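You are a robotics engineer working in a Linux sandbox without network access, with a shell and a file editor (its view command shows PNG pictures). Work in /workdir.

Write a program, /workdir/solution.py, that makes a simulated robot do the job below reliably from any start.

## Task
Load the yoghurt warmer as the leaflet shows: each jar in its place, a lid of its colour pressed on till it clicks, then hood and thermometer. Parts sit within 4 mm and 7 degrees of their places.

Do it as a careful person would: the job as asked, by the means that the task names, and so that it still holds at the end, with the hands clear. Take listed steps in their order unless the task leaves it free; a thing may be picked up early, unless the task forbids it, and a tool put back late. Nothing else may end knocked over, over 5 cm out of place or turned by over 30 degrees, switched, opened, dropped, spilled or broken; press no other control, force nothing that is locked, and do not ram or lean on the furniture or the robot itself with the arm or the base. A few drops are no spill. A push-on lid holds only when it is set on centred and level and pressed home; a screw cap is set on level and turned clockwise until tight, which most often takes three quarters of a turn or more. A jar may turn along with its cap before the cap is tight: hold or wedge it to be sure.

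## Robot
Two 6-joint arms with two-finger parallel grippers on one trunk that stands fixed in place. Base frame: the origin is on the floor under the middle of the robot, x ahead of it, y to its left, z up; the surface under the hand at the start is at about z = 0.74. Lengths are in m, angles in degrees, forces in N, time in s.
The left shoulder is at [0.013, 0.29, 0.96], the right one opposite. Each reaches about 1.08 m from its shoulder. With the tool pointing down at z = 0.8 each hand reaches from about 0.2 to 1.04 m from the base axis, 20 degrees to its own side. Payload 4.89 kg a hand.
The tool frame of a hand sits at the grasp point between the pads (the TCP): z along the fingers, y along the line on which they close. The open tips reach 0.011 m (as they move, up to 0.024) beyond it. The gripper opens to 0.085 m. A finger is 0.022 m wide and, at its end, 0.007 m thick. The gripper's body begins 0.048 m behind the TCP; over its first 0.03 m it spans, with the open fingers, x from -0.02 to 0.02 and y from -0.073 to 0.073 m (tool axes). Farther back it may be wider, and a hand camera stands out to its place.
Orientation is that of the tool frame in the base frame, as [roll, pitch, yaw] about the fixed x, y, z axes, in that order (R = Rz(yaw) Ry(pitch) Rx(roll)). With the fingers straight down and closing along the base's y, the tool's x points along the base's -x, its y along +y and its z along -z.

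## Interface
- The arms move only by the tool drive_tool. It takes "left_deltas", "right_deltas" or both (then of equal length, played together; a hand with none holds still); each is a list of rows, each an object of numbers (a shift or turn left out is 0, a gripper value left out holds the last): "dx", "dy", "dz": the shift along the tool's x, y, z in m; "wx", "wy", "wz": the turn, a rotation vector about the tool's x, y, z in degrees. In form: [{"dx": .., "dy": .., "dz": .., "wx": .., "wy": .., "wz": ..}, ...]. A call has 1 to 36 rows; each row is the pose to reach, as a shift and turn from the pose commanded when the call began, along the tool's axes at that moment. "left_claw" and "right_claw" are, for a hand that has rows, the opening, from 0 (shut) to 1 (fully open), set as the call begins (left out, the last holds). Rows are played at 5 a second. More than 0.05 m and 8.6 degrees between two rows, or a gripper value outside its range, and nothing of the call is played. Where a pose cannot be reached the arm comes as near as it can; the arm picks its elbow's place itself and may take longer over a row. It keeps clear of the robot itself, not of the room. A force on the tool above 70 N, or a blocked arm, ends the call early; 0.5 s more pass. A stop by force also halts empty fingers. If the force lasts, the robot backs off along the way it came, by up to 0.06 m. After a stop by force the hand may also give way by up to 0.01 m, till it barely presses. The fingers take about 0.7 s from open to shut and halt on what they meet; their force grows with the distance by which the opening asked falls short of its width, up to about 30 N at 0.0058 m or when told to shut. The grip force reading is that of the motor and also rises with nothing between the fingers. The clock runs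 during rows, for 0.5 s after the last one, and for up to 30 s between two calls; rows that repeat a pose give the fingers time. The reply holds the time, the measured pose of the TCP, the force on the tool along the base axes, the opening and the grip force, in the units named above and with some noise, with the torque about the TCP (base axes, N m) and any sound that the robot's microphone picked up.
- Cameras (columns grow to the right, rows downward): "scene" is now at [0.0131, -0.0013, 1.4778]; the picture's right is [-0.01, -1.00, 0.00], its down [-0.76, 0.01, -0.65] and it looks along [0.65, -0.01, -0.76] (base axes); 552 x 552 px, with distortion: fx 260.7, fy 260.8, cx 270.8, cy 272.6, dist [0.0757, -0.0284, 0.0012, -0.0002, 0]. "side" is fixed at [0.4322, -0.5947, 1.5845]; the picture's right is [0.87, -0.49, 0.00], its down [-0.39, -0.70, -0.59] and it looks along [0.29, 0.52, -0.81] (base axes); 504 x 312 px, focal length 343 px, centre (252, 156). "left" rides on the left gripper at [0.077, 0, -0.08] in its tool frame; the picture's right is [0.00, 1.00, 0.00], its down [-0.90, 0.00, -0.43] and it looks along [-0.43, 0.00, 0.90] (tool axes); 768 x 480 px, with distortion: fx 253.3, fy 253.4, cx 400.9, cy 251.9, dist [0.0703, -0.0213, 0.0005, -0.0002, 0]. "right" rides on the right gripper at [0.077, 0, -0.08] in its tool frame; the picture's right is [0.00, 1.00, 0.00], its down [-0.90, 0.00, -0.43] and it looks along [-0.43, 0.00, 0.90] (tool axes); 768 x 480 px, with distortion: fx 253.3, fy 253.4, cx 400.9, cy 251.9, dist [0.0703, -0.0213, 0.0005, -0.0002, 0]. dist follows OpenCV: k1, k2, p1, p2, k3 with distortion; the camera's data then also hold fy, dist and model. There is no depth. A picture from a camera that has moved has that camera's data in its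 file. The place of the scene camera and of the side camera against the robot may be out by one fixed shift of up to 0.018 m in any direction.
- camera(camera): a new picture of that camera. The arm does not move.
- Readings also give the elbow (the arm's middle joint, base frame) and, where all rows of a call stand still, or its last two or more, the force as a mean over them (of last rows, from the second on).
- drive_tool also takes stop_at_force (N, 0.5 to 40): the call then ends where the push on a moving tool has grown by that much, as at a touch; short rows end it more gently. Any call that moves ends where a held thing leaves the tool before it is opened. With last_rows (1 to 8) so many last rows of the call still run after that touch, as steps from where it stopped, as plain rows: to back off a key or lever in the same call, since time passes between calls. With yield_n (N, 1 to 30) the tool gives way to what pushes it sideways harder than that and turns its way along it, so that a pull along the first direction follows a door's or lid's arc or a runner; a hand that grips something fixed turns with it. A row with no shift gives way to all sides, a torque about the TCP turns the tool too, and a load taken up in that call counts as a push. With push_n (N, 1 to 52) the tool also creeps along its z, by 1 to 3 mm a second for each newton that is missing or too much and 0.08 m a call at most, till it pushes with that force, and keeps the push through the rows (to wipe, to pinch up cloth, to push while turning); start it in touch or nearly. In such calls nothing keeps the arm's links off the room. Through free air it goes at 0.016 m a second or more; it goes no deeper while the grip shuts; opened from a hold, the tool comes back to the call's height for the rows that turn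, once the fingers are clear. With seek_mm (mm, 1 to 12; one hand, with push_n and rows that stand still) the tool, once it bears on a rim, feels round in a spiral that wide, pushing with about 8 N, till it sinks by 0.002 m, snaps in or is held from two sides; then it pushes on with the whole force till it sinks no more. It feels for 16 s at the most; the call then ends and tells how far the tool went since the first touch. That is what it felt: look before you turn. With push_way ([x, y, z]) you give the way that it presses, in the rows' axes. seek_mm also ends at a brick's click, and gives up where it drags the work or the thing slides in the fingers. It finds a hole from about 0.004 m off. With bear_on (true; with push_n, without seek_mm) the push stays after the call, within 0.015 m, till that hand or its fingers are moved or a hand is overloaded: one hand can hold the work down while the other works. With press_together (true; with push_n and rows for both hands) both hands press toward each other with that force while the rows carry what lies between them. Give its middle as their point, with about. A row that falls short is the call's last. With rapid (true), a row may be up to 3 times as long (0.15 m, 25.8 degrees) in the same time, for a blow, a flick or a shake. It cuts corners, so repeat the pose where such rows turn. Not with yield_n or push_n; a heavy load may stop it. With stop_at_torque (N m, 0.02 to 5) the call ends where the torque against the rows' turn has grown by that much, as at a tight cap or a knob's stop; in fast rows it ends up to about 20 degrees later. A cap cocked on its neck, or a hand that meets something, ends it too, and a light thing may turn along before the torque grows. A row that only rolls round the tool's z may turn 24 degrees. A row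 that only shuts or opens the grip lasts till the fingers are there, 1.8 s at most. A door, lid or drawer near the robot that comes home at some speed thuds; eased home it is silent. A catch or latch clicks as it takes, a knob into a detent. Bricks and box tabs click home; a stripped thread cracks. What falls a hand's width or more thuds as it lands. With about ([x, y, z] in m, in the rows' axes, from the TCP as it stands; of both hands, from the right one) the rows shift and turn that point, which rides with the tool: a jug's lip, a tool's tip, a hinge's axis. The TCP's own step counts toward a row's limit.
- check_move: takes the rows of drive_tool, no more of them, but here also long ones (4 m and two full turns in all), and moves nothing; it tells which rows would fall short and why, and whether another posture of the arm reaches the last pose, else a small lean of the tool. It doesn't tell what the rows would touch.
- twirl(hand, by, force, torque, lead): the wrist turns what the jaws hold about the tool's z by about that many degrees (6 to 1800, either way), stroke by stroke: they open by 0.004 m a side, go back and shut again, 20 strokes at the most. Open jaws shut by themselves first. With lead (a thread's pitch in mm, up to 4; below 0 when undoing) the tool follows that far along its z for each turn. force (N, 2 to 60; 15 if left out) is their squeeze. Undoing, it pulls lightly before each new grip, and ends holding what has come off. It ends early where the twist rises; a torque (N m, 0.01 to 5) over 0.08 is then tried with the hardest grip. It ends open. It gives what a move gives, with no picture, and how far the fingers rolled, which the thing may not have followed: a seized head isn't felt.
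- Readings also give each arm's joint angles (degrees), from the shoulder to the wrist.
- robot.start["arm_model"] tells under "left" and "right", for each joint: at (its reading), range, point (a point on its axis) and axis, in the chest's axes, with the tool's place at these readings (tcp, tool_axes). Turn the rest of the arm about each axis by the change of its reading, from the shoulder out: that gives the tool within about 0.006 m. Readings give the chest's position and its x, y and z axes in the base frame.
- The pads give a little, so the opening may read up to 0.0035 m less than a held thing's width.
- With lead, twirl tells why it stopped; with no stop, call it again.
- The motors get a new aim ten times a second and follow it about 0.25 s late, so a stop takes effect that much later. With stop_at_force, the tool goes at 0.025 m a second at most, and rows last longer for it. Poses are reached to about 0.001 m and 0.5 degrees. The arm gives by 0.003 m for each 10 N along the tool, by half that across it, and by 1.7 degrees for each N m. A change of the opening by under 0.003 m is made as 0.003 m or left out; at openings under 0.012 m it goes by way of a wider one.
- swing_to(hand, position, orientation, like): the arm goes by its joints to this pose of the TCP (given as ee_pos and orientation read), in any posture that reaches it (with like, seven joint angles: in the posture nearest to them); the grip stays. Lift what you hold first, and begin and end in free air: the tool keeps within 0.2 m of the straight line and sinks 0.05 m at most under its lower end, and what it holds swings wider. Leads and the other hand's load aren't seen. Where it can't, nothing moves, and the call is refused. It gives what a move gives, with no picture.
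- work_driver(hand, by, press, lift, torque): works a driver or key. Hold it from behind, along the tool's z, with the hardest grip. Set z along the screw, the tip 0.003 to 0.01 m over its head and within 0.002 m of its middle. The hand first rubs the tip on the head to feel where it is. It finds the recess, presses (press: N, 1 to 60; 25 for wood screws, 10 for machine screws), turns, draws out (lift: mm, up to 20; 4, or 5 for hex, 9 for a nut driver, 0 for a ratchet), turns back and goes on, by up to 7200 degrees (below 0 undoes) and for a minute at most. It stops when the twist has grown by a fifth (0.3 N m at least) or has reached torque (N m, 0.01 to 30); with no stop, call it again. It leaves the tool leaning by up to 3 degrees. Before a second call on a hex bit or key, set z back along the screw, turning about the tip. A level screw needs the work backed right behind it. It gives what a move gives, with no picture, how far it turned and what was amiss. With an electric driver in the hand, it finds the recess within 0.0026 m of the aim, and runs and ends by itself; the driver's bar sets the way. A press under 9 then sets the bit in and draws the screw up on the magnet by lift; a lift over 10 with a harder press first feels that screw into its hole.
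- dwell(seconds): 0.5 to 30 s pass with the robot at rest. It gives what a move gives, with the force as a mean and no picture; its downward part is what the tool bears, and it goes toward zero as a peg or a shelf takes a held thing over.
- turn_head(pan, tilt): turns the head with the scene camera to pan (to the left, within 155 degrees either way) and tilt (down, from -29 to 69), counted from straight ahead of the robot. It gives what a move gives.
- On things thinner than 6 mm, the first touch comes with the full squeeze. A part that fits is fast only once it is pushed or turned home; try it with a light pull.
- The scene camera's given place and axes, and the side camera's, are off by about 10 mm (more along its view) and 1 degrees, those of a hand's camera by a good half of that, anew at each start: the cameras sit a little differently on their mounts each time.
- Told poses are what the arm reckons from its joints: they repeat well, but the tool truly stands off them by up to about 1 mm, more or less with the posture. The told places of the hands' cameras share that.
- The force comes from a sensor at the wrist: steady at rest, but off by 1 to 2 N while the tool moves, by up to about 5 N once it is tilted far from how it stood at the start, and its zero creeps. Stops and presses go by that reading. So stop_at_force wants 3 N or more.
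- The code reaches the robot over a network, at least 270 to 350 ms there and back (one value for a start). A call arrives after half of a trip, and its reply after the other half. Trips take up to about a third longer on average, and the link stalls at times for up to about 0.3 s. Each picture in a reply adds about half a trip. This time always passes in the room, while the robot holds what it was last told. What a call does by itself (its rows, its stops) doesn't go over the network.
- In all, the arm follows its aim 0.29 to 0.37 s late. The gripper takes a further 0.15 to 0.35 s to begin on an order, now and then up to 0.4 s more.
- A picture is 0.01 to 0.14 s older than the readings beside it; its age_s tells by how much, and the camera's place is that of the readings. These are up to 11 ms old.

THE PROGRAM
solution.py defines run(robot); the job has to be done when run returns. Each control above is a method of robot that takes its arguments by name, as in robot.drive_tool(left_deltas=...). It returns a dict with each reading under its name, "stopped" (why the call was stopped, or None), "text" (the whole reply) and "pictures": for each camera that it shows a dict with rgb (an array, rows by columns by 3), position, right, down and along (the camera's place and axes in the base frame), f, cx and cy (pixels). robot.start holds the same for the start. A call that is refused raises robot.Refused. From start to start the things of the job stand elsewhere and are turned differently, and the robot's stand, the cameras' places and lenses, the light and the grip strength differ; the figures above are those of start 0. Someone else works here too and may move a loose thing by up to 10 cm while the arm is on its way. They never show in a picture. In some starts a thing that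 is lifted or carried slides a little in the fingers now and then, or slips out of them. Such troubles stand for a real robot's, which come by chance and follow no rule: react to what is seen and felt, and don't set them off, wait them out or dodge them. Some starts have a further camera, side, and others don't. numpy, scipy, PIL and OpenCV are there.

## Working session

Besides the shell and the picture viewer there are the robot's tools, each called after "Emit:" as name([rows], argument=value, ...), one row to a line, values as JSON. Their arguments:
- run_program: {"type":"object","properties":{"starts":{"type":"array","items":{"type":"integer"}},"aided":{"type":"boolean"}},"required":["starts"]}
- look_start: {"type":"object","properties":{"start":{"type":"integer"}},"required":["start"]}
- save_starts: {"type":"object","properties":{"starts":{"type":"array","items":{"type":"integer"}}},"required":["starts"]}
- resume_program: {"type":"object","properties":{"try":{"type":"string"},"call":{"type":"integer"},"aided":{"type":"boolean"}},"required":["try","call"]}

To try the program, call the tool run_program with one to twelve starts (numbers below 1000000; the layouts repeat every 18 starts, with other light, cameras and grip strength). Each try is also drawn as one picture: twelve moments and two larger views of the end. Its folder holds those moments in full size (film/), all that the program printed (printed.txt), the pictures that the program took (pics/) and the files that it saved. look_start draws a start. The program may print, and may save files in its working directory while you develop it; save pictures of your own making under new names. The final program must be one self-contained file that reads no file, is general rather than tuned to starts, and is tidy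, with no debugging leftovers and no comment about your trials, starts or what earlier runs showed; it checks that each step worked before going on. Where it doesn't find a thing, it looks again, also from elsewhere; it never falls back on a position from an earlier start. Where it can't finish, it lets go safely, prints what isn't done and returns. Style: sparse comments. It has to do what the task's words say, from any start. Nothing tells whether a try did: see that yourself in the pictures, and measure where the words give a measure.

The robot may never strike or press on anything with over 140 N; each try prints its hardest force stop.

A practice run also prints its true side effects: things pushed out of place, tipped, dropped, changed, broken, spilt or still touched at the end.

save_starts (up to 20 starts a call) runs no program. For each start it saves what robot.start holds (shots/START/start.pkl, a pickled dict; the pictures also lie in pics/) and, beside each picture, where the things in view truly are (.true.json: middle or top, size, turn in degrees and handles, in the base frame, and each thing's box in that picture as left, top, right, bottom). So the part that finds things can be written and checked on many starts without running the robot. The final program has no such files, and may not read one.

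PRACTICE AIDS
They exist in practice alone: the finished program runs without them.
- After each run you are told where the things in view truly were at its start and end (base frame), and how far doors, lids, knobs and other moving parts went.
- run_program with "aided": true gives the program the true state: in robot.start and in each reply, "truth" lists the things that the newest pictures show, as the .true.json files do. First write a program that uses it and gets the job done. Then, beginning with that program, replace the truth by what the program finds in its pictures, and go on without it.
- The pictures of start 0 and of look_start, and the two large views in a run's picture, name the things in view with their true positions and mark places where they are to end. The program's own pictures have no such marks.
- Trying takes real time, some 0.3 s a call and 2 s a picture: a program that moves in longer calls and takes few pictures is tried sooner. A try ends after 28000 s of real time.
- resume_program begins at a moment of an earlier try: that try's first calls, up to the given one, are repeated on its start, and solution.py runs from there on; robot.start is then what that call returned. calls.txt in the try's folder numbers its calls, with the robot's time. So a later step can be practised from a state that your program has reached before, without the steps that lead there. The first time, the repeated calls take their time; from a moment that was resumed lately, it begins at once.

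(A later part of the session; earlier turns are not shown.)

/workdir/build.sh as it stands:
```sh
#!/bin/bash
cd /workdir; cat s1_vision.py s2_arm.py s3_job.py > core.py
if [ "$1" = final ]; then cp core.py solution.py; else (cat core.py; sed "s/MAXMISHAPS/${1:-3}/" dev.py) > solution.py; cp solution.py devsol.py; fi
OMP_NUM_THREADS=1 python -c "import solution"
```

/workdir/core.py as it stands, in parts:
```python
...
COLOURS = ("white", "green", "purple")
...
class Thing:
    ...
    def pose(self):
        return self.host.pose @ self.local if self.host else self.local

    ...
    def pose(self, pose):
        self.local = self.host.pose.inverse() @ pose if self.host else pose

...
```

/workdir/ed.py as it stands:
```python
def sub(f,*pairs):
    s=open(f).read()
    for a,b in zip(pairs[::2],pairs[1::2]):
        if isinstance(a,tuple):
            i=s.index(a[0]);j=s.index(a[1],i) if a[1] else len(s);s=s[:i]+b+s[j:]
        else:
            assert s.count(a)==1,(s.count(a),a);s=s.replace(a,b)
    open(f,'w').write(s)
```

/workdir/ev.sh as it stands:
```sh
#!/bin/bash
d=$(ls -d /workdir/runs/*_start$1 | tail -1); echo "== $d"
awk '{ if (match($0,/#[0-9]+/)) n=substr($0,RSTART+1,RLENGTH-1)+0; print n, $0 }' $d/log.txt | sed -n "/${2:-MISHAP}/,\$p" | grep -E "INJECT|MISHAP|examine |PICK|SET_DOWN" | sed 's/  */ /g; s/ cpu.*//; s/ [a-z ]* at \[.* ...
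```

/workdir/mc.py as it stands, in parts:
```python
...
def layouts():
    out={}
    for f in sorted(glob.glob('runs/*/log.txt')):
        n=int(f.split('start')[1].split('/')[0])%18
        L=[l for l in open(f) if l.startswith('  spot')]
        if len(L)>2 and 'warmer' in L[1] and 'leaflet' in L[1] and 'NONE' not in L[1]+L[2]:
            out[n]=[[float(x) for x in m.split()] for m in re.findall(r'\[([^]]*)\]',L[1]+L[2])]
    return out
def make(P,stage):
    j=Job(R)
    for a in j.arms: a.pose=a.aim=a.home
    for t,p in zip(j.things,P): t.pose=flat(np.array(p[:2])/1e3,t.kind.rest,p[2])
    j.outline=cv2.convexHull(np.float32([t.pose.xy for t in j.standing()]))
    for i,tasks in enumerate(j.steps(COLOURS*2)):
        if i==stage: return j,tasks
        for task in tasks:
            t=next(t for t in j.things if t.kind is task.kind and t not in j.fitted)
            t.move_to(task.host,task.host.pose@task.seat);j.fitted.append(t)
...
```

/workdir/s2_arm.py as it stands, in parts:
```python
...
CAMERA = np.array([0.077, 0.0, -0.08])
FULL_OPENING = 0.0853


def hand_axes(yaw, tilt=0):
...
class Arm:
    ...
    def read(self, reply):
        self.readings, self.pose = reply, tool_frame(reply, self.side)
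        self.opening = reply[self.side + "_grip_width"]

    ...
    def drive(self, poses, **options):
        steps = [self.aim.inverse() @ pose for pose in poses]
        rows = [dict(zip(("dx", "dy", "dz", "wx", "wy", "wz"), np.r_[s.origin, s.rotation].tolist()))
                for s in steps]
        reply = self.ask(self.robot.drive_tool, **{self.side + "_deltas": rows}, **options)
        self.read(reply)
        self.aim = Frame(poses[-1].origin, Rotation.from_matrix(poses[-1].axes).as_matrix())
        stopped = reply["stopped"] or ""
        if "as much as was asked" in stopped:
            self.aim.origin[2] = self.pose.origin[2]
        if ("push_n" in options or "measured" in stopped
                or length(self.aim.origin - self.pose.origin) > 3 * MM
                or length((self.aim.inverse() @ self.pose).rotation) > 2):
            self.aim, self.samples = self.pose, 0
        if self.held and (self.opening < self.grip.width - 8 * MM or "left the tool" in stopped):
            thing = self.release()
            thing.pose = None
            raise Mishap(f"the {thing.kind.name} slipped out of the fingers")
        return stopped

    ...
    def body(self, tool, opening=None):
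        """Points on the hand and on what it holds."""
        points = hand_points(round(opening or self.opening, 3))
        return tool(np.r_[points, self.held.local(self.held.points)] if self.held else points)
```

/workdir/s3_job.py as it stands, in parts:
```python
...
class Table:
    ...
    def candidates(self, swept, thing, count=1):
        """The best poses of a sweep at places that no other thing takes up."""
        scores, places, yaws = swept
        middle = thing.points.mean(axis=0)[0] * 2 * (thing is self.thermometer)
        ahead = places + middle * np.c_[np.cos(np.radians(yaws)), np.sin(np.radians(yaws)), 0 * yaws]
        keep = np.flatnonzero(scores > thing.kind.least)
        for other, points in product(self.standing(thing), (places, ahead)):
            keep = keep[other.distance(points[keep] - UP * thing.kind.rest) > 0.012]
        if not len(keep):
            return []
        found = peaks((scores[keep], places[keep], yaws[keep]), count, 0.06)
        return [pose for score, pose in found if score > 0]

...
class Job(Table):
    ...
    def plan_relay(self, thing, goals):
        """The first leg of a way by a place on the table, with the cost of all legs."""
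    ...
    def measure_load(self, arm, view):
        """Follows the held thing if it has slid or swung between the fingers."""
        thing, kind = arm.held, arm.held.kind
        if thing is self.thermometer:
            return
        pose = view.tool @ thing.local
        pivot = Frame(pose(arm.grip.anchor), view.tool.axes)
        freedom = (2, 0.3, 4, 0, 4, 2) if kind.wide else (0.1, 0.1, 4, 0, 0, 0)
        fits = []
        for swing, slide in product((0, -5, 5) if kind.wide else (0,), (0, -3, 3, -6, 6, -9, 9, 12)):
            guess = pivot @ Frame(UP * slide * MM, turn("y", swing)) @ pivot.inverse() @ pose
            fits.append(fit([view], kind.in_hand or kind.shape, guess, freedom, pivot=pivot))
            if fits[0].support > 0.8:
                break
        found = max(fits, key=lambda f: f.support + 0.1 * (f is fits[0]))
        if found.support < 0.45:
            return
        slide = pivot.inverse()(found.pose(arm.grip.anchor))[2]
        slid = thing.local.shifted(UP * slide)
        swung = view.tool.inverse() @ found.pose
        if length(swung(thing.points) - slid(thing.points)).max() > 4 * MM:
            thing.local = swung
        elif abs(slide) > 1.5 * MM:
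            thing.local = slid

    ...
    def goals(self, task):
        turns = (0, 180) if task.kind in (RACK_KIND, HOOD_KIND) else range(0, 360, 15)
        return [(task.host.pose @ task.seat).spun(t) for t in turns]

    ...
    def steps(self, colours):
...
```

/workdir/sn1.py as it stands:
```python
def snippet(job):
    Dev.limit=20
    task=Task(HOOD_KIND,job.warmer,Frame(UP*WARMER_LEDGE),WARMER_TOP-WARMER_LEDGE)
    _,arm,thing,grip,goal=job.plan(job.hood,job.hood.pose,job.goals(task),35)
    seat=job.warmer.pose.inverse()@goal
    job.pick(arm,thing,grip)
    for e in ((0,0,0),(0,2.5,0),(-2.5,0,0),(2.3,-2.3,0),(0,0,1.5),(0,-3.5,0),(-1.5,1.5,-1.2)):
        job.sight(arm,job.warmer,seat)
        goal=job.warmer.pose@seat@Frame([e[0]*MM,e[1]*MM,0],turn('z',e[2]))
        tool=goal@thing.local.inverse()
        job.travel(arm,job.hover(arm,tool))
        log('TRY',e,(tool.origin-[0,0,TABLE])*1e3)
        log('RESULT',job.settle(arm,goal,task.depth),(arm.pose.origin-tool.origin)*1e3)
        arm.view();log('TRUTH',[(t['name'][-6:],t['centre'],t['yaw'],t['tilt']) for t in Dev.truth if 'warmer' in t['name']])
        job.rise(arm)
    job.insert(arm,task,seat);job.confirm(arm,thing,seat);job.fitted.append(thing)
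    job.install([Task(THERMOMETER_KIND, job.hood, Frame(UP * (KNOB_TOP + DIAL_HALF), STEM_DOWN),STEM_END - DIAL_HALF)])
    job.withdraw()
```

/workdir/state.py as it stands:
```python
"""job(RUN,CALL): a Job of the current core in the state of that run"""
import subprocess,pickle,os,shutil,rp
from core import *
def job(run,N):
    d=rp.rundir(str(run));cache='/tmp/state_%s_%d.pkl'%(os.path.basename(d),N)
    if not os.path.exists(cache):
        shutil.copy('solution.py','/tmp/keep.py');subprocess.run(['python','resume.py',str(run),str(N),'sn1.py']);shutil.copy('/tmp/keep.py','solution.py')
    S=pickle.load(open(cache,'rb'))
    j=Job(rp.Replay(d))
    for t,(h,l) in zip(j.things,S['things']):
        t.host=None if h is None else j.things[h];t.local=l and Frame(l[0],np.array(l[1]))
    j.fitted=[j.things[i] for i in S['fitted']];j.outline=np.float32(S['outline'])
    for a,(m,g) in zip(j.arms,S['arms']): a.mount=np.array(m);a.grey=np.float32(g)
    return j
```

```bash
cd /workdir && ./ev.sh 16 | cut -c1-150 | head -70
```

```text
== /workdir/runs/036_start16
67 MISHAP the white lid is not where it was
109 examine 0.00 None
119 examine 0.00 None
129 examine 0.00 None
139 examine 0.00 None
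149 examine 0.64 [757.4 -39.5 767. ] y179.9 tilt90
149 PICK right white lid grip(w54 lean42)
159 examine 0.63 [757.4 -39.5 767. ] y177.9 tilt90
164 SET_DOWN right [660. -40. 740.] y164.9
171 PICK right white lid grip(w54 lean0)
287 MISHAP the white lid does not go into its place
288 SET_DOWN right [720. -40. 740.] y0.0
338 examine 0.83 [721.5 -38.8 752.4] y180.0 tilt180
338 PICK right white lid grip(w54 lean42)
348 examine 0.83 [721.7 -38.8 752.4] y30.0 tilt180
353 SET_DOWN right [633. -70. 767.] y180.0 tilt90
362 PICK right white lid grip(w54 lean0)
382 PICK right green lid grip(w54 lean12)
```

```bash
cd /workdir && awk '/#149 /,/#215 /' runs/036_start16/log.txt | cut -c1-170 | grep -v "~peaks" | head -110
```

```text
  #149 pic right
  examine 0.64 [757.4 -39.5 767. ] y179.9 tilt90 white lid at [750. -45. 788.]
ADVANCE [2] cpu100
PLAN_RELAY white lid [24] cpu100
PICK right white lid grip(w54 lean42) cpu104
  #150~ t1696 r [823.8 -13.1 146.3] F [-0.1 -0.6 -0.3] w85.3   
  #151 pic right
  #152~ t1698 r [810.8 -99.8 117. ] F [-0.4  0.2  0.1] w85.3   
  #153 pic right
  #154~ t1701 r [699.8  10.5 116.5] F [-0.2 -0.5 -0.4] w85.3   
  #155 pic right
  #156~ t1705 r [810.9  21.1 116.2] F [-0.1 -0.2 -0.2] w85.3   
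  #157 pic right
  #158~ t1708 r [ 855.  -115.7  116.9] F [-0.2 -0.1 -0.1] w85.3   
  #159 pic right
  examine 0.63 [757.4 -39.5 767. ] y177.9 tilt90 white lid at [751.3 -39.4 767. ]
  #160~ t1716 r [733.2 -39.2 118.4] F [ 0.3 -0.8 -1.5] w85.3   
  #161 t1718 r [733.2 -38.2 118.2] F [ 0.1 -0.9 -1.7] w78.3 {'_claw': 0.91}  
  #162 t1722 r [733.4 -38.5  34. ] F [-0.3 -0.9 -1.3] w78.3 {'force': 5}  
  #163 t1724 r [733.3 -38.5  33.9] F [-0.6 -0.7 -1.2] w52.8 {'_claw': 0.49}  
  #164~ t1727 r [732.8 -38.4 126.5] F [-0.2 -1.  -2. ] w52.8   
SET_DOWN right [660. -40. 740.] y164.9 cpu108
  #165~ t1731 r [667.3 -41.5 116.8] F [-1.   0.5  0.9] w52.8   
  #166 pic right
  load s0.59/0.63 [-0.5  0.1 -0.5] [-0. -0. -0.]  err [ 0.6  0.3 -0.1] yaw 0.0 tilt 179
  #167~ t1733 r [667.2 -41.5 116.6] F [-1.   0.5  0.9] w52.8   
  #168 t1741 r [666.5 -41.5  27.1] F [-1.   0.4  1.3] w52.8 {'force': 5}  
  #169 t1743 r [667.  -41.4  24.8] F [-0.7  0.3  1.5] w52.8 {'force': 5}  touch
  #170 t1744 r [667.  -41.4  24.7] F [-0.8  0.5  1.5] w59.7 {'_claw': 0.7}  
  #171~ t1747 r [667.2 -41.4 114.1] F [-0.7  0.6  0.9] w59.7   
ADVANCE [2] cpu108
PICK right white lid grip(w54 lean0) cpu109
  #172 t1750 r [667.2 -41.4 114. ] F [-0.6  0.4  1.1] w85.3 {'_claw': 1.0}  
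  #173~ t1752 r [660.5 -39.7 103.7] F [-0.1 -0.2  0. ] w85.3   
  #174 pic right
    fit s0.97 v1.00 [ 0.5 -0.3  0. ] [0. 0. 0.]
  #175~ t1754 r [660.1 -39.6 107.7] F [ 0.1 -0.2 -0.5] w85.3   
  #176 t1756 r [660.1 -39.5 107.8] F [-0.1  0.1 -0.6] w78.3 {'_claw': 0.91}  
  #177 t1761 r [659.7 -39.9  22.1] F [-0.2  0.1  0. ] w78.3 {'force': 5}  
  #178 t1762 r [659.8 -40.   22.4] F [-0.2  0.   0.6] w53.6 {'_claw': 0.49}  
  #179~ t1765 r [659.5 -39.6 114.9] F [ 0.1 -0.4 -0.5] w53.6   
INSERT right white lid on white jar [ 0.  0. 50.] y150.0 cpu109
  #180~ t1768 r [776.2 129.8 114.7] F [-0.5 -0.6 -0.5] w53.6   
  #181 pic right
  load s0.53/0.56 [-0.  -0.  -0.2] [-0. -0. -0.]  err [ 0.2  0.8 -0.5] yaw 0.0 tilt 180
    fit s0.98 v0.54 [ 0.5 -0.   0. ] [0. 0. 0.]
    fit s0.40 v0.16 [0.2 0.1 0. ] [ 0.  0. -0.]
  refit False rack [ 0.5 -0.7 10. ] y0.1 err [ 1.   0.8 -0. ] yaw 0.6 tilt 0
  find_warmer True err [0.3 0.2 0.4] yaw 0.5 tilt 0
    fit s0.99 v0.84 [0.1 0.1 0. ] [ 0.  0. -0.]
  refit True white jar [-72.2  39.    0. ] y-75.0 err [ 0.3 -0.1 -0.1] yaw 0.0 tilt 0
  #182~ t1771 r [742.9 109.  114.9] F [ 0.2  0.  -0.2] w53.6   
  #183 t1774 r [742.4 109.   90.4] F [ 0.  -0.7  1.3] w53.6 {'force': 5}  touch
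  #184 t1776 r [742.4 109.1  90.4] F [ 0.4 -0.5  0.8] w53.6 {'force': 10}  touch
  #185~ t1777 r [740.6 109.1  96.1] F [-0.2 -0.1 -0.4] w53.6   
  #186 t1779 r [740.6 109.2  90.4] F [-0.1 -0.3  0.8] w53.6 {'force': 5}  touch
  #187 t1781 r [740.6 109.3  90.4] F [ 0.  -0.1  0.5] w53.6 {'force': 10}  touch
  #188~ t1782 r [744.7 109.   96.1] F [-0.4 -0.3 -0.6] w53.6   
  #189 t1784 r [744.9 109.2  90.3] F [-0.2 -0.4  0.8] w53.6 {'force': 5}  touch
  #190 t1786 r [745.  109.4  90.3] F [-0.7 -0.2  1.1] w53.6 {'force': 10}  touch
  #191~ t1788 r [743.  111.   96.3] F [-0.1 -0.4 -0.6] w53.6   
  #192 t1789 r [743.2 111.   90.3] F [-0.5 -0.3  0.6] w53.6 {'force': 5}  touch
  #193 t1791 r [743.  111.   90.3] F [-0.4 -0.1  1.3] w53.6 {'force': 10}  touch
  #194~ t1793 r [742.7 106.7  95.9] F [-0.4  0.2 -0.5] w53.6   
  #195 t1795 r [742.4 107.   90. ] F [-0.8 -0.3  1. ] w53.6 {'force': 5}  touch
  #196 t1796 r [742.4 107.   90.1] F [-0.3 -0.1  0.4] w53.6 {'force': 10}  touch
  #197~ t1798 r [742.4 108.6  95.7] F [-0.3 -0.1 -0.5] w53.6   
  #198 t1800 r [742.2 108.5  90.1] F [-0.3 -0.2  0.5] w53.6 {'force': 5}  touch
  #199 t1802 r [742.3 108.6  90.2] F [-0.2  0.1  0.7] w53.6 {'force': 10}  touch
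  #200~ t1803 r [742.2 109.   96.1] F [-0.3  0.1 -0.3] w53.6   
  #201 t1805 r [742.5 109.1  90.3] F [ 0.  -0.2  0.3] w53.6 {'force': 5}  touch
  #202 t1807 r [742.6 109.2  90.3] F [-0.3 -0.3  1.3] w53.6 {'force': 10}  touch
  #203~ t1808 r [740.9 110.5  96. ] F [-0.1 -0.4 -0.5] w53.6   
  #204 t1810 r [740.9 110.5  90.1] F [-0.9  0.   1.1] w53.6 {'force': 5}  touch
  #205 t1812 r [740.9 110.5  90.1] F [-0.6  0.   1. ] w53.6 {'force': 10}  touch
  #206~ t1814 r [745.4 107.2  95.7] F [-0.5  0.  -0.6] w53.6   
  #207 t1816 r [745.4 107.3  90.2] F [-0.3 -0.3  0.8] w53.6 {'force': 5}  touch
  #208 t1817 r [745.  107.1  90.2] F [-0.2  0.   0.5] w53.6 {'force': 10}  touch
  #209~ t1819 r [744.5 111.2  95.7] F [-0.5 -0.1 -0.5] w53.6   
  #210 t1821 r [745.  111.3  90.3] F [-0.6 -0.1  0.7] w53.6 {'force': 5}  touch
  #211 t1823 r [745.1 111.4  90.3] F [-0.8 -0.6  1.3] w53.6 {'force': 10}  touch
  #212~ t1824 r [741.2 106.7  95.8] F [-0.4  0.1 -1. ] w53.6   
  #213 t1826 r [740.8 106.6  90. ] F [-0.5 -0.6  1. ] w53.6 {'force': 5}  touch
  #214 t1828 r [741.  106.7  89.9] F [-0.9 -0.3  1.5] w53.6 {'force': 10}  touch
  #215~ t1830 r [741.  106.7 114.2] F [-0.3  0.  -0.4] w53.6   
  #216~ t1831 r [776.2 130.8 114.9] F [-0.4  0.  -0.8] w53.6   
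  #217 pic right
  load s0.76/0.76 [-0.  -0.   0.3] [-0. -0.  0.]  err [ 0.2  0.8 -1.3] yaw 0.0 tilt 180
    fit s0.95 v0.55 [0.2 0.1 0. ] [0. 0. 0.]
    fit s0.35 v0.16 [0.2 0.4 0. ] [ 0.  0. -0.]
  refit False rack [ 0.5 -0.7 10. ] y0.1 err [ 0.9  1.  -0. ] yaw 0.6 tilt 0
  find_warmer True err [0.2 0.4 0.4] yaw 0.5 tilt 0
    fit s0.99 v0.84 [0.6 0.2 0. ] [0. 0. 0.]
  refit True white jar [-71.8  38.6   0. ] y-75.0 err [-0.3  0.5 -0.1] yaw 0.0 tilt 0
  #218~ t1834 r [742.7 109.  114.4] F [ 0.1  0.1 -0.3] w53.6   
  #219 t1837 r [743.  109.4  90.1] F [-0.6  0.   1.4] w53.6 {'force': 5}  touch
  #220 t1839 r [743.1 109.5  90.1] F [-0.6 -0.2  1.5] w53.6 {'force': 10}  touch
  #221~ t1840 r [740.8 109.2  95.9] F [ 0.2  0.1 -0.7] w53.6   
  #222 t1842 r [740.8 109.   89.9] F [-0.6  0.   1.3] w53.6 {'force': 5}  touch
  #223 t1844 r [740.8 109.1  89.9] F [-0.1  0.1  0.3] w53.6 {'force': 10}  touch
  #224~ t1846 r [745.4 109.9  96. ] F [-0.5 -0.2 -0.8] w53.6   
  #225 t1848 r [745.6 110.2  90. ] F [-0.7 -0.2  0.8] w53.6 {'force': 5}  touch
  #226 t1849 r [745.7 110.2  90. ] F [-0.6 -0.4  1.2] w53.6 {'force': 10}  touch
  #227~ t1851 r [743.1 111.6  95.4] F [-0.4  0.  -0.5] w53.6   
  #228 t1853 r [743.3 112.   90. ] F [-0.4 -0.4  1.2] w53.6 {'force': 5}  touch
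  #229 t1855 r [743.4 112.1  90. ] F [-0.7 -0.6  1.7] w53.6 {'force': 10}  touch
  #230~ t1856 r [743.6 107.7  95.7] F [-0.5  0.4 -0.3] w53.6   
  #231 t1858 r [743.8 107.8  89.9] F [-0.6  0.3  1.4] w53.6 {'force': 5}  touch
  #232 t1860 r [743.8 107.8  89.9] F [-0.6  0.1  1.8] w53.6 {'force': 10}  touch
  #233~ t1861 r [743.4 110.2  95.6] F [-0.1 -0.5 -0.6] w53.6   
```

```bash
cd /workdir && sed -i 's/j.outline=cv2.convexHull(np.float32(\[t.pose.xy for t in j.standing()\]))/j.outline=cv2.convexHull(np.float32(np.concatenate([t.pose(t.points)[:,:2] for t in j.standing()])))/' mc.py && cat > t41.py <<'E'
from mc import *
L=layouts();j,tasks=make(L[12],0);o=j.outline
import state
j=state.job('035_start12',100);j.outline=o;t=j.rack;tasks=next(j.steps(COLOURS*2))
t0=time.time();p=j.plan_relay(t,j.goals(tasks[0]));print(p.cost,p.goal and (p.goal.xy,p.goal.yaw),t.pose.yaw,time.time()-t0)
E
export OMP_NUM_THREADS=1; nproc; timeout 200 python t41.py; (timeout 350 python mc.py 0 4 0.03 > /tmp/m0.txt & timeout 350 python mc.py 3 4 0.03 >/tmp/m3.txt & timeout 350 python mc.py 4 6 0.03 >/tmp/m4.txt; wait); tail -5 /tmp/m0.txt /tmp/m3.txt /tmp/m4.txt 2>/dev/null || for f in /tmp/m?.txt; do tail -n 5 $f; done
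```

```text
1
2.6378785886590057 (array([0.9, 0.5]), np.float64(83.23386343140285)) 98.23386343140285 2.5238354206085205
[0, 1, 2, 3, 4, 5, 6, 7, 8, 9, 10, 11, 12, 13, 14, 15, 16, 17]
{'direct': 72}
real	1m6.994s
user	1m6.427s
sys	0m0.080s
[0, 1, 2, 3, 4, 5, 6, 7, 8, 9, 10, 11, 12, 13, 14, 15, 16, 17]
{'direct': 90}
[0, 1, 2, 3, 4, 5, 6, 7, 8, 9, 10, 11, 12, 13, 14, 15, 16, 17]
{'direct': 72}
[0, 1, 2, 3, 4, 5, 6, 7, 8, 9, 10, 11, 12, 13, 14, 15, 16, 17]
{'direct': 39, 'relay': 62}
```

```bash
cd /workdir && ./build.sh final && awk 'length>100{print FILENAME": "FNR": "length}' s1_vision.py s2_arm.py s3_job.py; python -m pyflakes solution.py 2>&1 | head; python - <<'E'
import ast,re,collections
s=open('solution.py').read();t=ast.parse(s)
names=set()
for n in ast.walk(t):
    if isinstance(n,(ast.FunctionDef,ast.ClassDef)): names.add(n.name)
    if isinstance(n,ast.Name) and isinstance(n.ctx,ast.Store): names.add(n.id)
    if isinstance(n,ast.Attribute) and isinstance(n.ctx,ast.Store): names.add(n.attr)
    if isinstance(n,ast.alias): names.add(n.asname or n.name)
    if isinstance(n,ast.arg): names.add(n.arg)
c=collections.Counter(re.findall(r'\w+',s))
print([n for n in names if c[n]<2])
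for f in ast.walk(t):
    if isinstance(f,ast.FunctionDef):
        st={n.id for n in ast.walk(f) if isinstance(n,ast.Name) and isinstance(n.ctx,ast.Store)}|{a.arg for a in f.args.args}
        ld={n.id for n in ast.walk(f) if isinstance(n,ast.Name) and isinstance(n.ctx,ast.Load)}
        if st-ld-{'_','self'}: print(f.name,st-ld)
E
grep -n "#" solution.py | grep -v -- "-----"; grep -n "body(" solution.py
```

```text
s2_arm.py: 263: 101
s3_job.py: 112: 101
s3_job.py: 447: 101
python3.13: No module named pyflakes
['__call__', '__matmul__']
22:# Heights count from a part's own foot.
249:# An edge is probed `gap` to either side of its points, along their outward normals.
250:# Where it faces the camera, the outline runs `wall` lower and `flare` farther out.
394:# Freedoms of a fit: how far a pose may stray, along and about the pivot's axes (mm, degrees).
500:# A crease lies on a body's outline wherever just one of its two faces looks at the camera.
681:    least: float            # the sweep score from which it counts as seen
682:    yaws: range = range(1)  # the turns that look different
688:    rest: float = 0.0       # height of its origin when it lies on the table
689:    rest_lean: float = 0.0  # how far the z axis of its creases then leans
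691:    steepest: float = 25.0  # how far the hand may lean while fitting it
937:AREA = (0.75, 0.08), (0.44, 0.7)  # middle and half size of what the arms can reach
939:SURVEY_STOPS = {  # x, y, yaw, tilt
1093:                # Little shows of a lid that is wedged between the jars.
1470:        # An early touch at a second place means that the load itself hangs lower.
1475:            # Drawn along on its edge, a lid turns between the fingers and lies down top up.
929:    def body(self, tool, opening=None):
999:        return tool.shifted(way / way[2] * self.headroom(arm.body(tool)))
1010:            rooms = [self.room(arm, p, arm.body(p)) for p in [arm.aim] + poses]
1035:            if self.room(arm, tool, arm.body(tool)) > 0.012:
1401:            if arm.effort(moved) < np.inf and self.room(arm, moved, arm.body(moved)) > 0.012:
```

```bash
cd /workdir && python - <<'E'
from ed import sub
sub('s2_arm.py',
'''        rows = [dict(zip(("dx", "dy", "dz", "wx", "wy", "wz"), np.r_[s.origin, s.rotation].tolist()))
                for s in steps]
''','''        rows = [dict(zip(ROW_KEYS, np.r_[step.origin, step.rotation].tolist())) for step in steps]
''',
'''FULL_OPENING = 0.0853
''','''FULL_OPENING = 0.0853
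ROW_KEYS = ("dx", "dy", "dz", "wx", "wy", "wz")
''',
'def body(self, tool, opening=None):','def body(self, tool):',
'round(opening or self.opening, 3)','round(self.opening, 3)')
sub('s3_job.py',
'''        ahead = places + middle * np.c_[np.cos(np.radians(yaws)), np.sin(np.radians(yaws)), 0 * yaws]
''','''        angles = np.radians(yaws)
        ahead = places + middle * np.c_[np.cos(angles), np.sin(angles), 0 * angles]
''',
'''        fits = []
        for swing, slide in product((0, -5, 5) if kind.wide else (0,), (0, -3, 3, -6, 6, -9, 9, 12)):
''','''        fits, swings = [], (0, -5, 5) if kind.wide else (0,)
        for swing, slide in product(swings, (0, -3, 3, -6, 6, -9, 9, 12)):
''')
E
./build.sh final && mkdir -p old/v37 && cp s1_vision.py s2_arm.py s3_job.py solution.py old/v37/ && wc -l solution.py; rm -f runs/034_*/rec.pkl runs/035_start1[57]/rec.pkl; df -h /workdir | tail -1
```

```text
1625 solution.py
/dev/vda        252G  4.6G   77G   6% /
```

Emit:
run_program(starts=[48,49,50,51,52,53])

```text
start 48: the program ran to its end; ended at 997 s after 418 calls; force stops 0; side effects: none; picture: runs/037_start48/film.png
truly, at the start (base frame, m): yoghurt warmer middle [0.831, 0.217, 0.765], turned -82.0 degrees; jar rack middle [0.863, 0.506, 0.769], turned -86.0 degrees; plain yoghurt jar middle [0.928, -0.096, 0.769], turned 43.0 degrees; plain yoghurt jar middle [0.612, -0.011, 0.769], turned -39.0 degrees; pandan yoghurt jar middle [0.62, 0.094, 0.769], turned -94.0 degrees; pandan yoghurt jar middle [0.813, 0.022, 0.769], turned -139.0 degrees; taro yoghurt jar middle [1.064, -0.173, 0.769], turned 166.0 degrees; taro yoghurt jar middle [0.81, -0.06, 0.769], turned -77.0 degrees; warmer hood middle [0.677, 0.534, 0.771], turned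 89.0 degrees; dial thermometer middle [0.651, 0.171, 0.758], turned 89.0 degrees; jar lid middle [0.682, -0.131, 0.746], turned 145.0 degrees; jar lid middle [0.713, -0.041, 0.746], turned 178.0 degrees; jar lid middle [0.828, -0.154, 0.746], turned -176.0 degrees; jar lid middle [0.69, -0.229, 0.746], turned -58.0 degrees; jar lid middle [0.642, 0.366, 0.746], turned 104.0 degrees; jar lid middle [0.871, -0.244, 0.746], turned -175.0 degrees
truly, at the end (base frame, m): yoghurt warmer middle [0.831, 0.217, 0.765], turned -82.0 degrees; jar rack middle [0.831, 0.217, 0.779], turned -82.0 degrees; plain yoghurt jar middle [0.786, 0.283, 0.779], turned 36.0 degrees; plain yoghurt jar middle [0.859, 0.293, 0.779], turned -47.0 degrees; pandan yoghurt jar middle [0.869, 0.222, 0.779], turned -86.0 degrees; pandan yoghurt jar middle [0.796, 0.212, 0.779], turned -131.0 degrees; taro yoghurt jar middle [0.806, 0.14, 0.779], turned 129.0 degrees; taro yoghurt jar middle [0.878, 0.151, 0.779], turned -54.0 degrees; warmer hood middle [0.832, 0.218, 0.815], turned 98.0 degrees; dial thermometer middle [0.832, 0.217, 0.824], turned 109.0 degrees; jar lid middle [0.786, 0.283, 0.805], turned 168.0 degrees; jar lid middle [0.859, 0.293, 0.805], turned -174.0 degrees; jar lid middle [0.796, 0.212, 0.805], turned -153.0 degrees; jar lid middle [0.869, 0.222, 0.805], turned -35.0 degrees; jar lid middle [0.878, 0.151, 0.805], turned 52.0 degrees; jar lid middle [0.806, 0.14, 0.805], turned -146.0 degrees
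Setback: the fingers missed the purple lid.
The warmer is loaded.

start 49: the program ran to its end; ended at 1036 s after 419 calls; force stops 0; side effects: none; picture: runs/037_start49/film.png
truly, at the start (base frame, m): yoghurt warmer middle [0.679, 0.192, 0.765], turned -94.0 degrees; jar rack middle [0.771, 0.482, 0.769], turned -81.0 degrees; plain yoghurt jar middle [0.734, -0.057, 0.769], turned 28.0 degrees; plain yoghurt jar middle [0.83, 0.131, 0.769], turned -160.0 degrees; pandan yoghurt jar middle [0.649, -0.355, 0.769], turned 97.0 degrees; pandan yoghurt jar middle [1.003, -0.166, 0.769], turned 46.0 degrees; taro yoghurt jar middle [0.745, -0.166, 0.769], turned 104.0 degrees; taro yoghurt jar middle [0.638, -0.109, 0.769], turned 115.0 degrees; warmer hood middle [0.568, 0.522, 0.771], turned 93.0 degrees; dial thermometer middle [0.487, 0.217, 0.758], turned 21.0 degrees; jar lid middle [0.746, -0.28, 0.746], turned 62.0 degrees; jar lid middle [0.541, -0.155, 0.746], turned -81.0 degrees; jar lid middle [0.609, 0.021, 0.746], turned -4.0 degrees; jar lid middle [0.518, -0.027, 0.746], turned 33.0 degrees; jar lid middle [0.515, 0.097, 0.746], turned -151.0 degrees; jar lid middle [0.582, -0.243, 0.746], turned -15.0 degrees
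truly, at the end (base frame, m): yoghurt warmer middle [0.679, 0.192, 0.765], turned -94.0 degrees; jar rack middle [0.679, 0.193, 0.779], turned -94.0 degrees; plain yoghurt jar middle [0.722, 0.262, 0.779], turned 9.0 degrees; plain yoghurt jar middle [0.648, 0.268, 0.779], turned -135.0 degrees; pandan yoghurt jar middle [0.717, 0.191, 0.779], turned 93.0 degrees; pandan yoghurt jar middle [0.642, 0.196, 0.779], turned 27.0 degrees; taro yoghurt jar middle [0.638, 0.124, 0.779], turned 130.0 degrees; taro yoghurt jar middle [0.711, 0.119, 0.779], turned 112.0 degrees; warmer hood middle [0.68, 0.192, 0.815], turned 86.0 degrees; dial thermometer middle [0.68, 0.192, 0.824], turned 82.0 degrees; jar lid middle [0.648, 0.268, 0.805], turned 115.0 degrees; jar lid middle [0.722, 0.262, 0.805], turned -70.0 degrees; jar lid middle [0.642, 0.196, 0.805], turned 37.0 degrees; jar lid middle [0.717, 0.191, 0.805], turned 44.0 degrees; jar lid middle [0.711, 0.119, 0.805], turned -140.0 degrees; jar lid middle [0.638, 0.124, 0.805], turned -4.0 degrees
Setback: the white lid slipped out of the fingers.
The warmer is loaded.

start 50: the program ran to its end; ended at 924 s after 382 calls; force stops 0; side effects: none; picture: runs/037_start50/film.png
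truly, at the start (base frame, m): yoghurt warmer middle [0.74, 0.12, 0.765], turned -90.0 degrees; jar rack middle [0.812, 0.478, 0.769], turned -101.0 degrees; plain yoghurt jar middle [0.955, -0.336, 0.769], turned 134.0 degrees; plain yoghurt jar middle [0.773, -0.31, 0.769], turned 85.0 degrees; pandan yoghurt jar middle [0.769, -0.062, 0.769], turned 53.0 degrees; pandan yoghurt jar middle [0.906, -0.144, 0.769], turned -131.0 degrees; taro yoghurt jar middle [0.658, -0.117, 0.769], turned -1.0 degrees; taro yoghurt jar middle [0.87, 0.011, 0.769], turned -175.0 degrees; warmer hood middle [0.607, 0.431, 0.771], turned -94.0 degrees; dial thermometer middle [0.86, 0.302, 0.758], turned 10.0 degrees; jar lid middle [0.571, -0.164, 0.746], turned 79.0 degrees; jar lid middle [0.597, -0.252, 0.746], turned -150.0 degrees; jar lid middle [0.589, 0.249, 0.746], turned 38.0 degrees; jar lid middle [0.603, -0.007, 0.746], turned -82.0 degrees; jar lid middle [0.79, -0.19, 0.746], turned -38.0 degrees; jar lid middle [0.669, -0.35, 0.746], turned -27.0 degrees
truly, at the end (base frame, m): yoghurt warmer middle [0.74, 0.12, 0.765], turned -90.0 degrees; jar rack middle [0.741, 0.119, 0.779], turned -90.0 degrees; plain yoghurt jar middle [0.779, 0.19, 0.779], turned 131.0 degrees; plain yoghurt jar middle [0.706, 0.19, 0.779], turned 115.0 degrees; pandan yoghurt jar middle [0.778, 0.119, 0.779], turned 83.0 degrees; pandan yoghurt jar middle [0.704, 0.118, 0.779], turned -131.0 degrees; taro yoghurt jar middle [0.779, 0.047, 0.779], turned -16.0 degrees; taro yoghurt jar middle [0.705, 0.048, 0.779], turned -146.0 degrees; warmer hood middle [0.74, 0.119, 0.815], turned -90.0 degrees; dial thermometer middle [0.74, 0.119, 0.824], turned 50.0 degrees; jar lid middle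 [0.779, 0.19, 0.805], turned 90.0 degrees; jar lid middle [0.706, 0.19, 0.805], turned -135.0 degrees; jar lid middle [0.704, 0.118, 0.805], turned 68.0 degrees; jar lid middle [0.778, 0.119, 0.805], turned -94.0 degrees; jar lid middle [0.779, 0.047, 0.805], turned -38.0 degrees; jar lid middle [0.705, 0.048, 0.805], turned -12.0 degrees
Setback: the white jar is not where it was.
The warmer is loaded.

start 51: the program ran to its end; ended at 913 s after 373 calls; force stops 0; side effects: none; picture: runs/037_start51/film.png
truly, at the start (base frame, m): yoghurt warmer middle [0.797, 0.12, 0.765], turned -82.0 degrees; jar rack middle [0.908, 0.428, 0.769], turned -152.0 degrees; plain yoghurt jar middle [0.798, -0.331, 0.769], turned -46.0 degrees; plain yoghurt jar middle [0.93, -0.13, 0.769], turned 149.0 degrees; pandan yoghurt jar middle [0.813, -0.214, 0.769], turned 42.0 degrees; pandan yoghurt jar middle [0.954, -0.333, 0.769], turned 50.0 degrees; taro yoghurt jar middle [0.633, -0.178, 0.769], turned -144.0 degrees; taro yoghurt jar middle [0.631, -0.315, 0.769], turned -9.0 degrees; warmer hood middle [0.656, 0.381, 0.771], turned -88.0 degrees; dial thermometer middle [0.63, 0.221, 0.758], turned -104.0 degrees; jar lid middle [0.606, -0.003, 0.746], turned -109.0 degrees; jar lid middle [0.712, -0.364, 0.746], turned 10.0 degrees; jar lid middle [0.702, -0.087, 0.746], turned -90.0 degrees; jar lid middle [0.817, -0.127, 0.746], turned 113.0 degrees; jar lid middle [0.626, -0.086, 0.746], turned -89.0 degrees; jar lid middle [0.72, -0.168, 0.746], turned -125.0 degrees
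truly, at the end (base frame, m): yoghurt warmer middle [0.797, 0.12, 0.765], turned -82.0 degrees; jar rack middle [0.796, 0.12, 0.779], turned -82.0 degrees; plain yoghurt jar middle [0.75, 0.187, 0.779], turned 7.0 degrees; plain yoghurt jar middle [0.824, 0.197, 0.779], turned 172.0 degrees; pandan yoghurt jar middle [0.759, 0.116, 0.779], turned 50.0 degrees; pandan yoghurt jar middle [0.833, 0.126, 0.779], turned 58.0 degrees; taro yoghurt jar middle [0.844, 0.054, 0.779], turned -151.0 degrees; taro yoghurt jar middle [0.771, 0.044, 0.779], turned 24.0 degrees; warmer hood middle [0.796, 0.12, 0.815], turned -82.0 degrees; dial thermometer middle [0.796, 0.12, 0.824], turned 143.0 degrees; jar lid middle [0.824, 0.197, 0.805], turned -116.0 degrees; jar lid middle [0.75, 0.187, 0.805], turned 34.0 degrees; jar lid middle [0.833, 0.126, 0.805], turned -58.0 degrees; jar lid middle [0.759, 0.116, 0.805], turned 122.0 degrees; jar lid middle [0.844, 0.054, 0.805], turned -80.0 degrees; jar lid middle [0.771, 0.044, 0.805], turned -117.0 degrees
Setback: the purple jar slipped out of the fingers.
The warmer is loaded.

start 52: the program ran to its end; ended at 873 s after 370 calls; force stops 0; side effects: none; picture: runs/037_start52/film.png
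truly, at the start (base frame, m): yoghurt warmer middle [0.777, 0.182, 0.765], turned 92.0 degrees; jar rack middle [0.925, 0.545, 0.769], turned -17.0 degrees; plain yoghurt jar middle [1.031, -0.13, 0.769], turned 14.0 degrees; plain yoghurt jar middle [0.814, -0.102, 0.769], turned 3.0 degrees; pandan yoghurt jar middle [0.74, -0.209, 0.769], turned -76.0 degrees; pandan yoghurt jar middle [0.887, -0.27, 0.769], turned -84.0 degrees; taro yoghurt jar middle [0.637, -0.183, 0.769], turned -90.0 degrees; taro yoghurt jar middle [0.771, -0.012, 0.769], turned -69.0 degrees; warmer hood middle [0.612, 0.456, 0.771], turned -97.0 degrees; dial thermometer middle [0.595, 0.265, 0.758], turned -64.0 degrees; jar lid middle [0.557, -0.14, 0.746], turned -79.0 degrees; jar lid middle [0.797, -0.332, 0.746], turned -27.0 degrees; jar lid middle [0.869, -0.018, 0.746], turned -14.0 degrees; jar lid middle [0.57, -0.269, 0.746], turned -71.0 degrees; jar lid middle [0.69, -0.048, 0.746], turned 174.0 degrees; jar lid middle [0.581, 0.066, 0.746], turned -27.0 degrees
truly, at the end (base frame, m): yoghurt warmer middle [0.777, 0.182, 0.765], turned 92.0 degrees; jar rack middle [0.778, 0.182, 0.779], turned -87.0 degrees; plain yoghurt jar middle [0.819, 0.113, 0.779], turned 15.0 degrees; plain yoghurt jar middle [0.746, 0.109, 0.779], turned 16.0 degrees; pandan yoghurt jar middle [0.815, 0.184, 0.779], turned -43.0 degrees; pandan yoghurt jar middle [0.743, 0.18, 0.779], turned -81.0 degrees; taro yoghurt jar middle [0.811, 0.255, 0.779], turned -87.0 degrees; taro yoghurt jar middle [0.737, 0.252, 0.779], turned -81.0 degrees; warmer hood middle [0.778, 0.181, 0.815], turned -87.0 degrees; dial thermometer middle [0.778, 0.181, 0.824], turned 67.0 degrees; jar lid middle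 [0.819, 0.113, 0.805], turned -61.0 degrees; jar lid middle [0.746, 0.109, 0.805], turned -9.0 degrees; jar lid middle [0.743, 0.18, 0.805], turned -12.0 degrees; jar lid middle [0.815, 0.184, 0.805], turned -53.0 degrees; jar lid middle [0.811, 0.255, 0.805], turned 177.0 degrees; jar lid middle [0.737, 0.252, 0.805], turned 6.0 degrees
The warmer is loaded.

start 53: the program ran to its end; ended at 922 s after 398 calls; force stops 0; side effects: none; picture: runs/037_start53/film.png
truly, at the start (base frame, m): yoghurt warmer middle [0.821, 0.086, 0.765], turned -90.0 degrees; jar rack middle [0.982, 0.497, 0.769], turned 55.0 degrees; plain yoghurt jar middle [0.922, -0.175, 0.769], turned -11.0 degrees; plain yoghurt jar middle [0.873, -0.087, 0.769], turned 63.0 degrees; pandan yoghurt jar middle [0.839, -0.326, 0.769], turned -89.0 degrees; pandan yoghurt jar middle [0.821, -0.171, 0.769], turned 59.0 degrees; taro yoghurt jar middle [0.757, -0.342, 0.769], turned 147.0 degrees; taro yoghurt jar middle [1.007, -0.334, 0.769], turned -37.0 degrees; warmer hood middle [0.678, 0.392, 0.771], turned -88.0 degrees; dial thermometer middle [0.689, 0.201, 0.758], turned 177.0 degrees; jar lid middle [0.613, -0.235, 0.746], turned -57.0 degrees; jar lid middle [0.719, -0.249, 0.746], turned -96.0 degrees; jar lid middle [0.636, -0.317, 0.746], turned -4.0 degrees; jar lid middle [0.655, 0.033, 0.746], turned 137.0 degrees; jar lid middle [0.596, -0.141, 0.746], turned -37.0 degrees; jar lid middle [0.71, -0.112, 0.746], turned 40.0 degrees
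truly, at the end (base frame, m): yoghurt warmer middle [0.821, 0.086, 0.765], turned -90.0 degrees; jar rack middle [0.822, 0.085, 0.779], turned 90.0 degrees; plain yoghurt jar middle [0.786, 0.157, 0.779], turned 5.0 degrees; plain yoghurt jar middle [0.861, 0.157, 0.779], turned 48.0 degrees; pandan yoghurt jar middle [0.86, 0.084, 0.779], turned -89.0 degrees; pandan yoghurt jar middle [0.786, 0.084, 0.779], turned 59.0 degrees; taro yoghurt jar middle [0.786, 0.013, 0.779], turned -153.0 degrees; taro yoghurt jar middle [0.86, 0.012, 0.779], turned -22.0 degrees; warmer hood middle [0.82, 0.085, 0.815], turned -90.0 degrees; dial thermometer middle [0.819, 0.085, 0.824], turned 90.0 degrees; jar lid middle [0.861, 0.157, 0.805], turned -29.0 degrees; jar lid middle [0.786, 0.157, 0.805], turned -67.0 degrees; jar lid middle [0.786, 0.084, 0.805], turned -5.0 degrees; jar lid middle [0.86, 0.084, 0.805], turned 171.0 degrees; jar lid middle [0.86, 0.012, 0.805], turned -38.0 degrees; jar lid middle [0.786, 0.013, 0.805], turned 40.0 degrees
Setback: something is in the way of the white lid.
The warmer is loaded.
```

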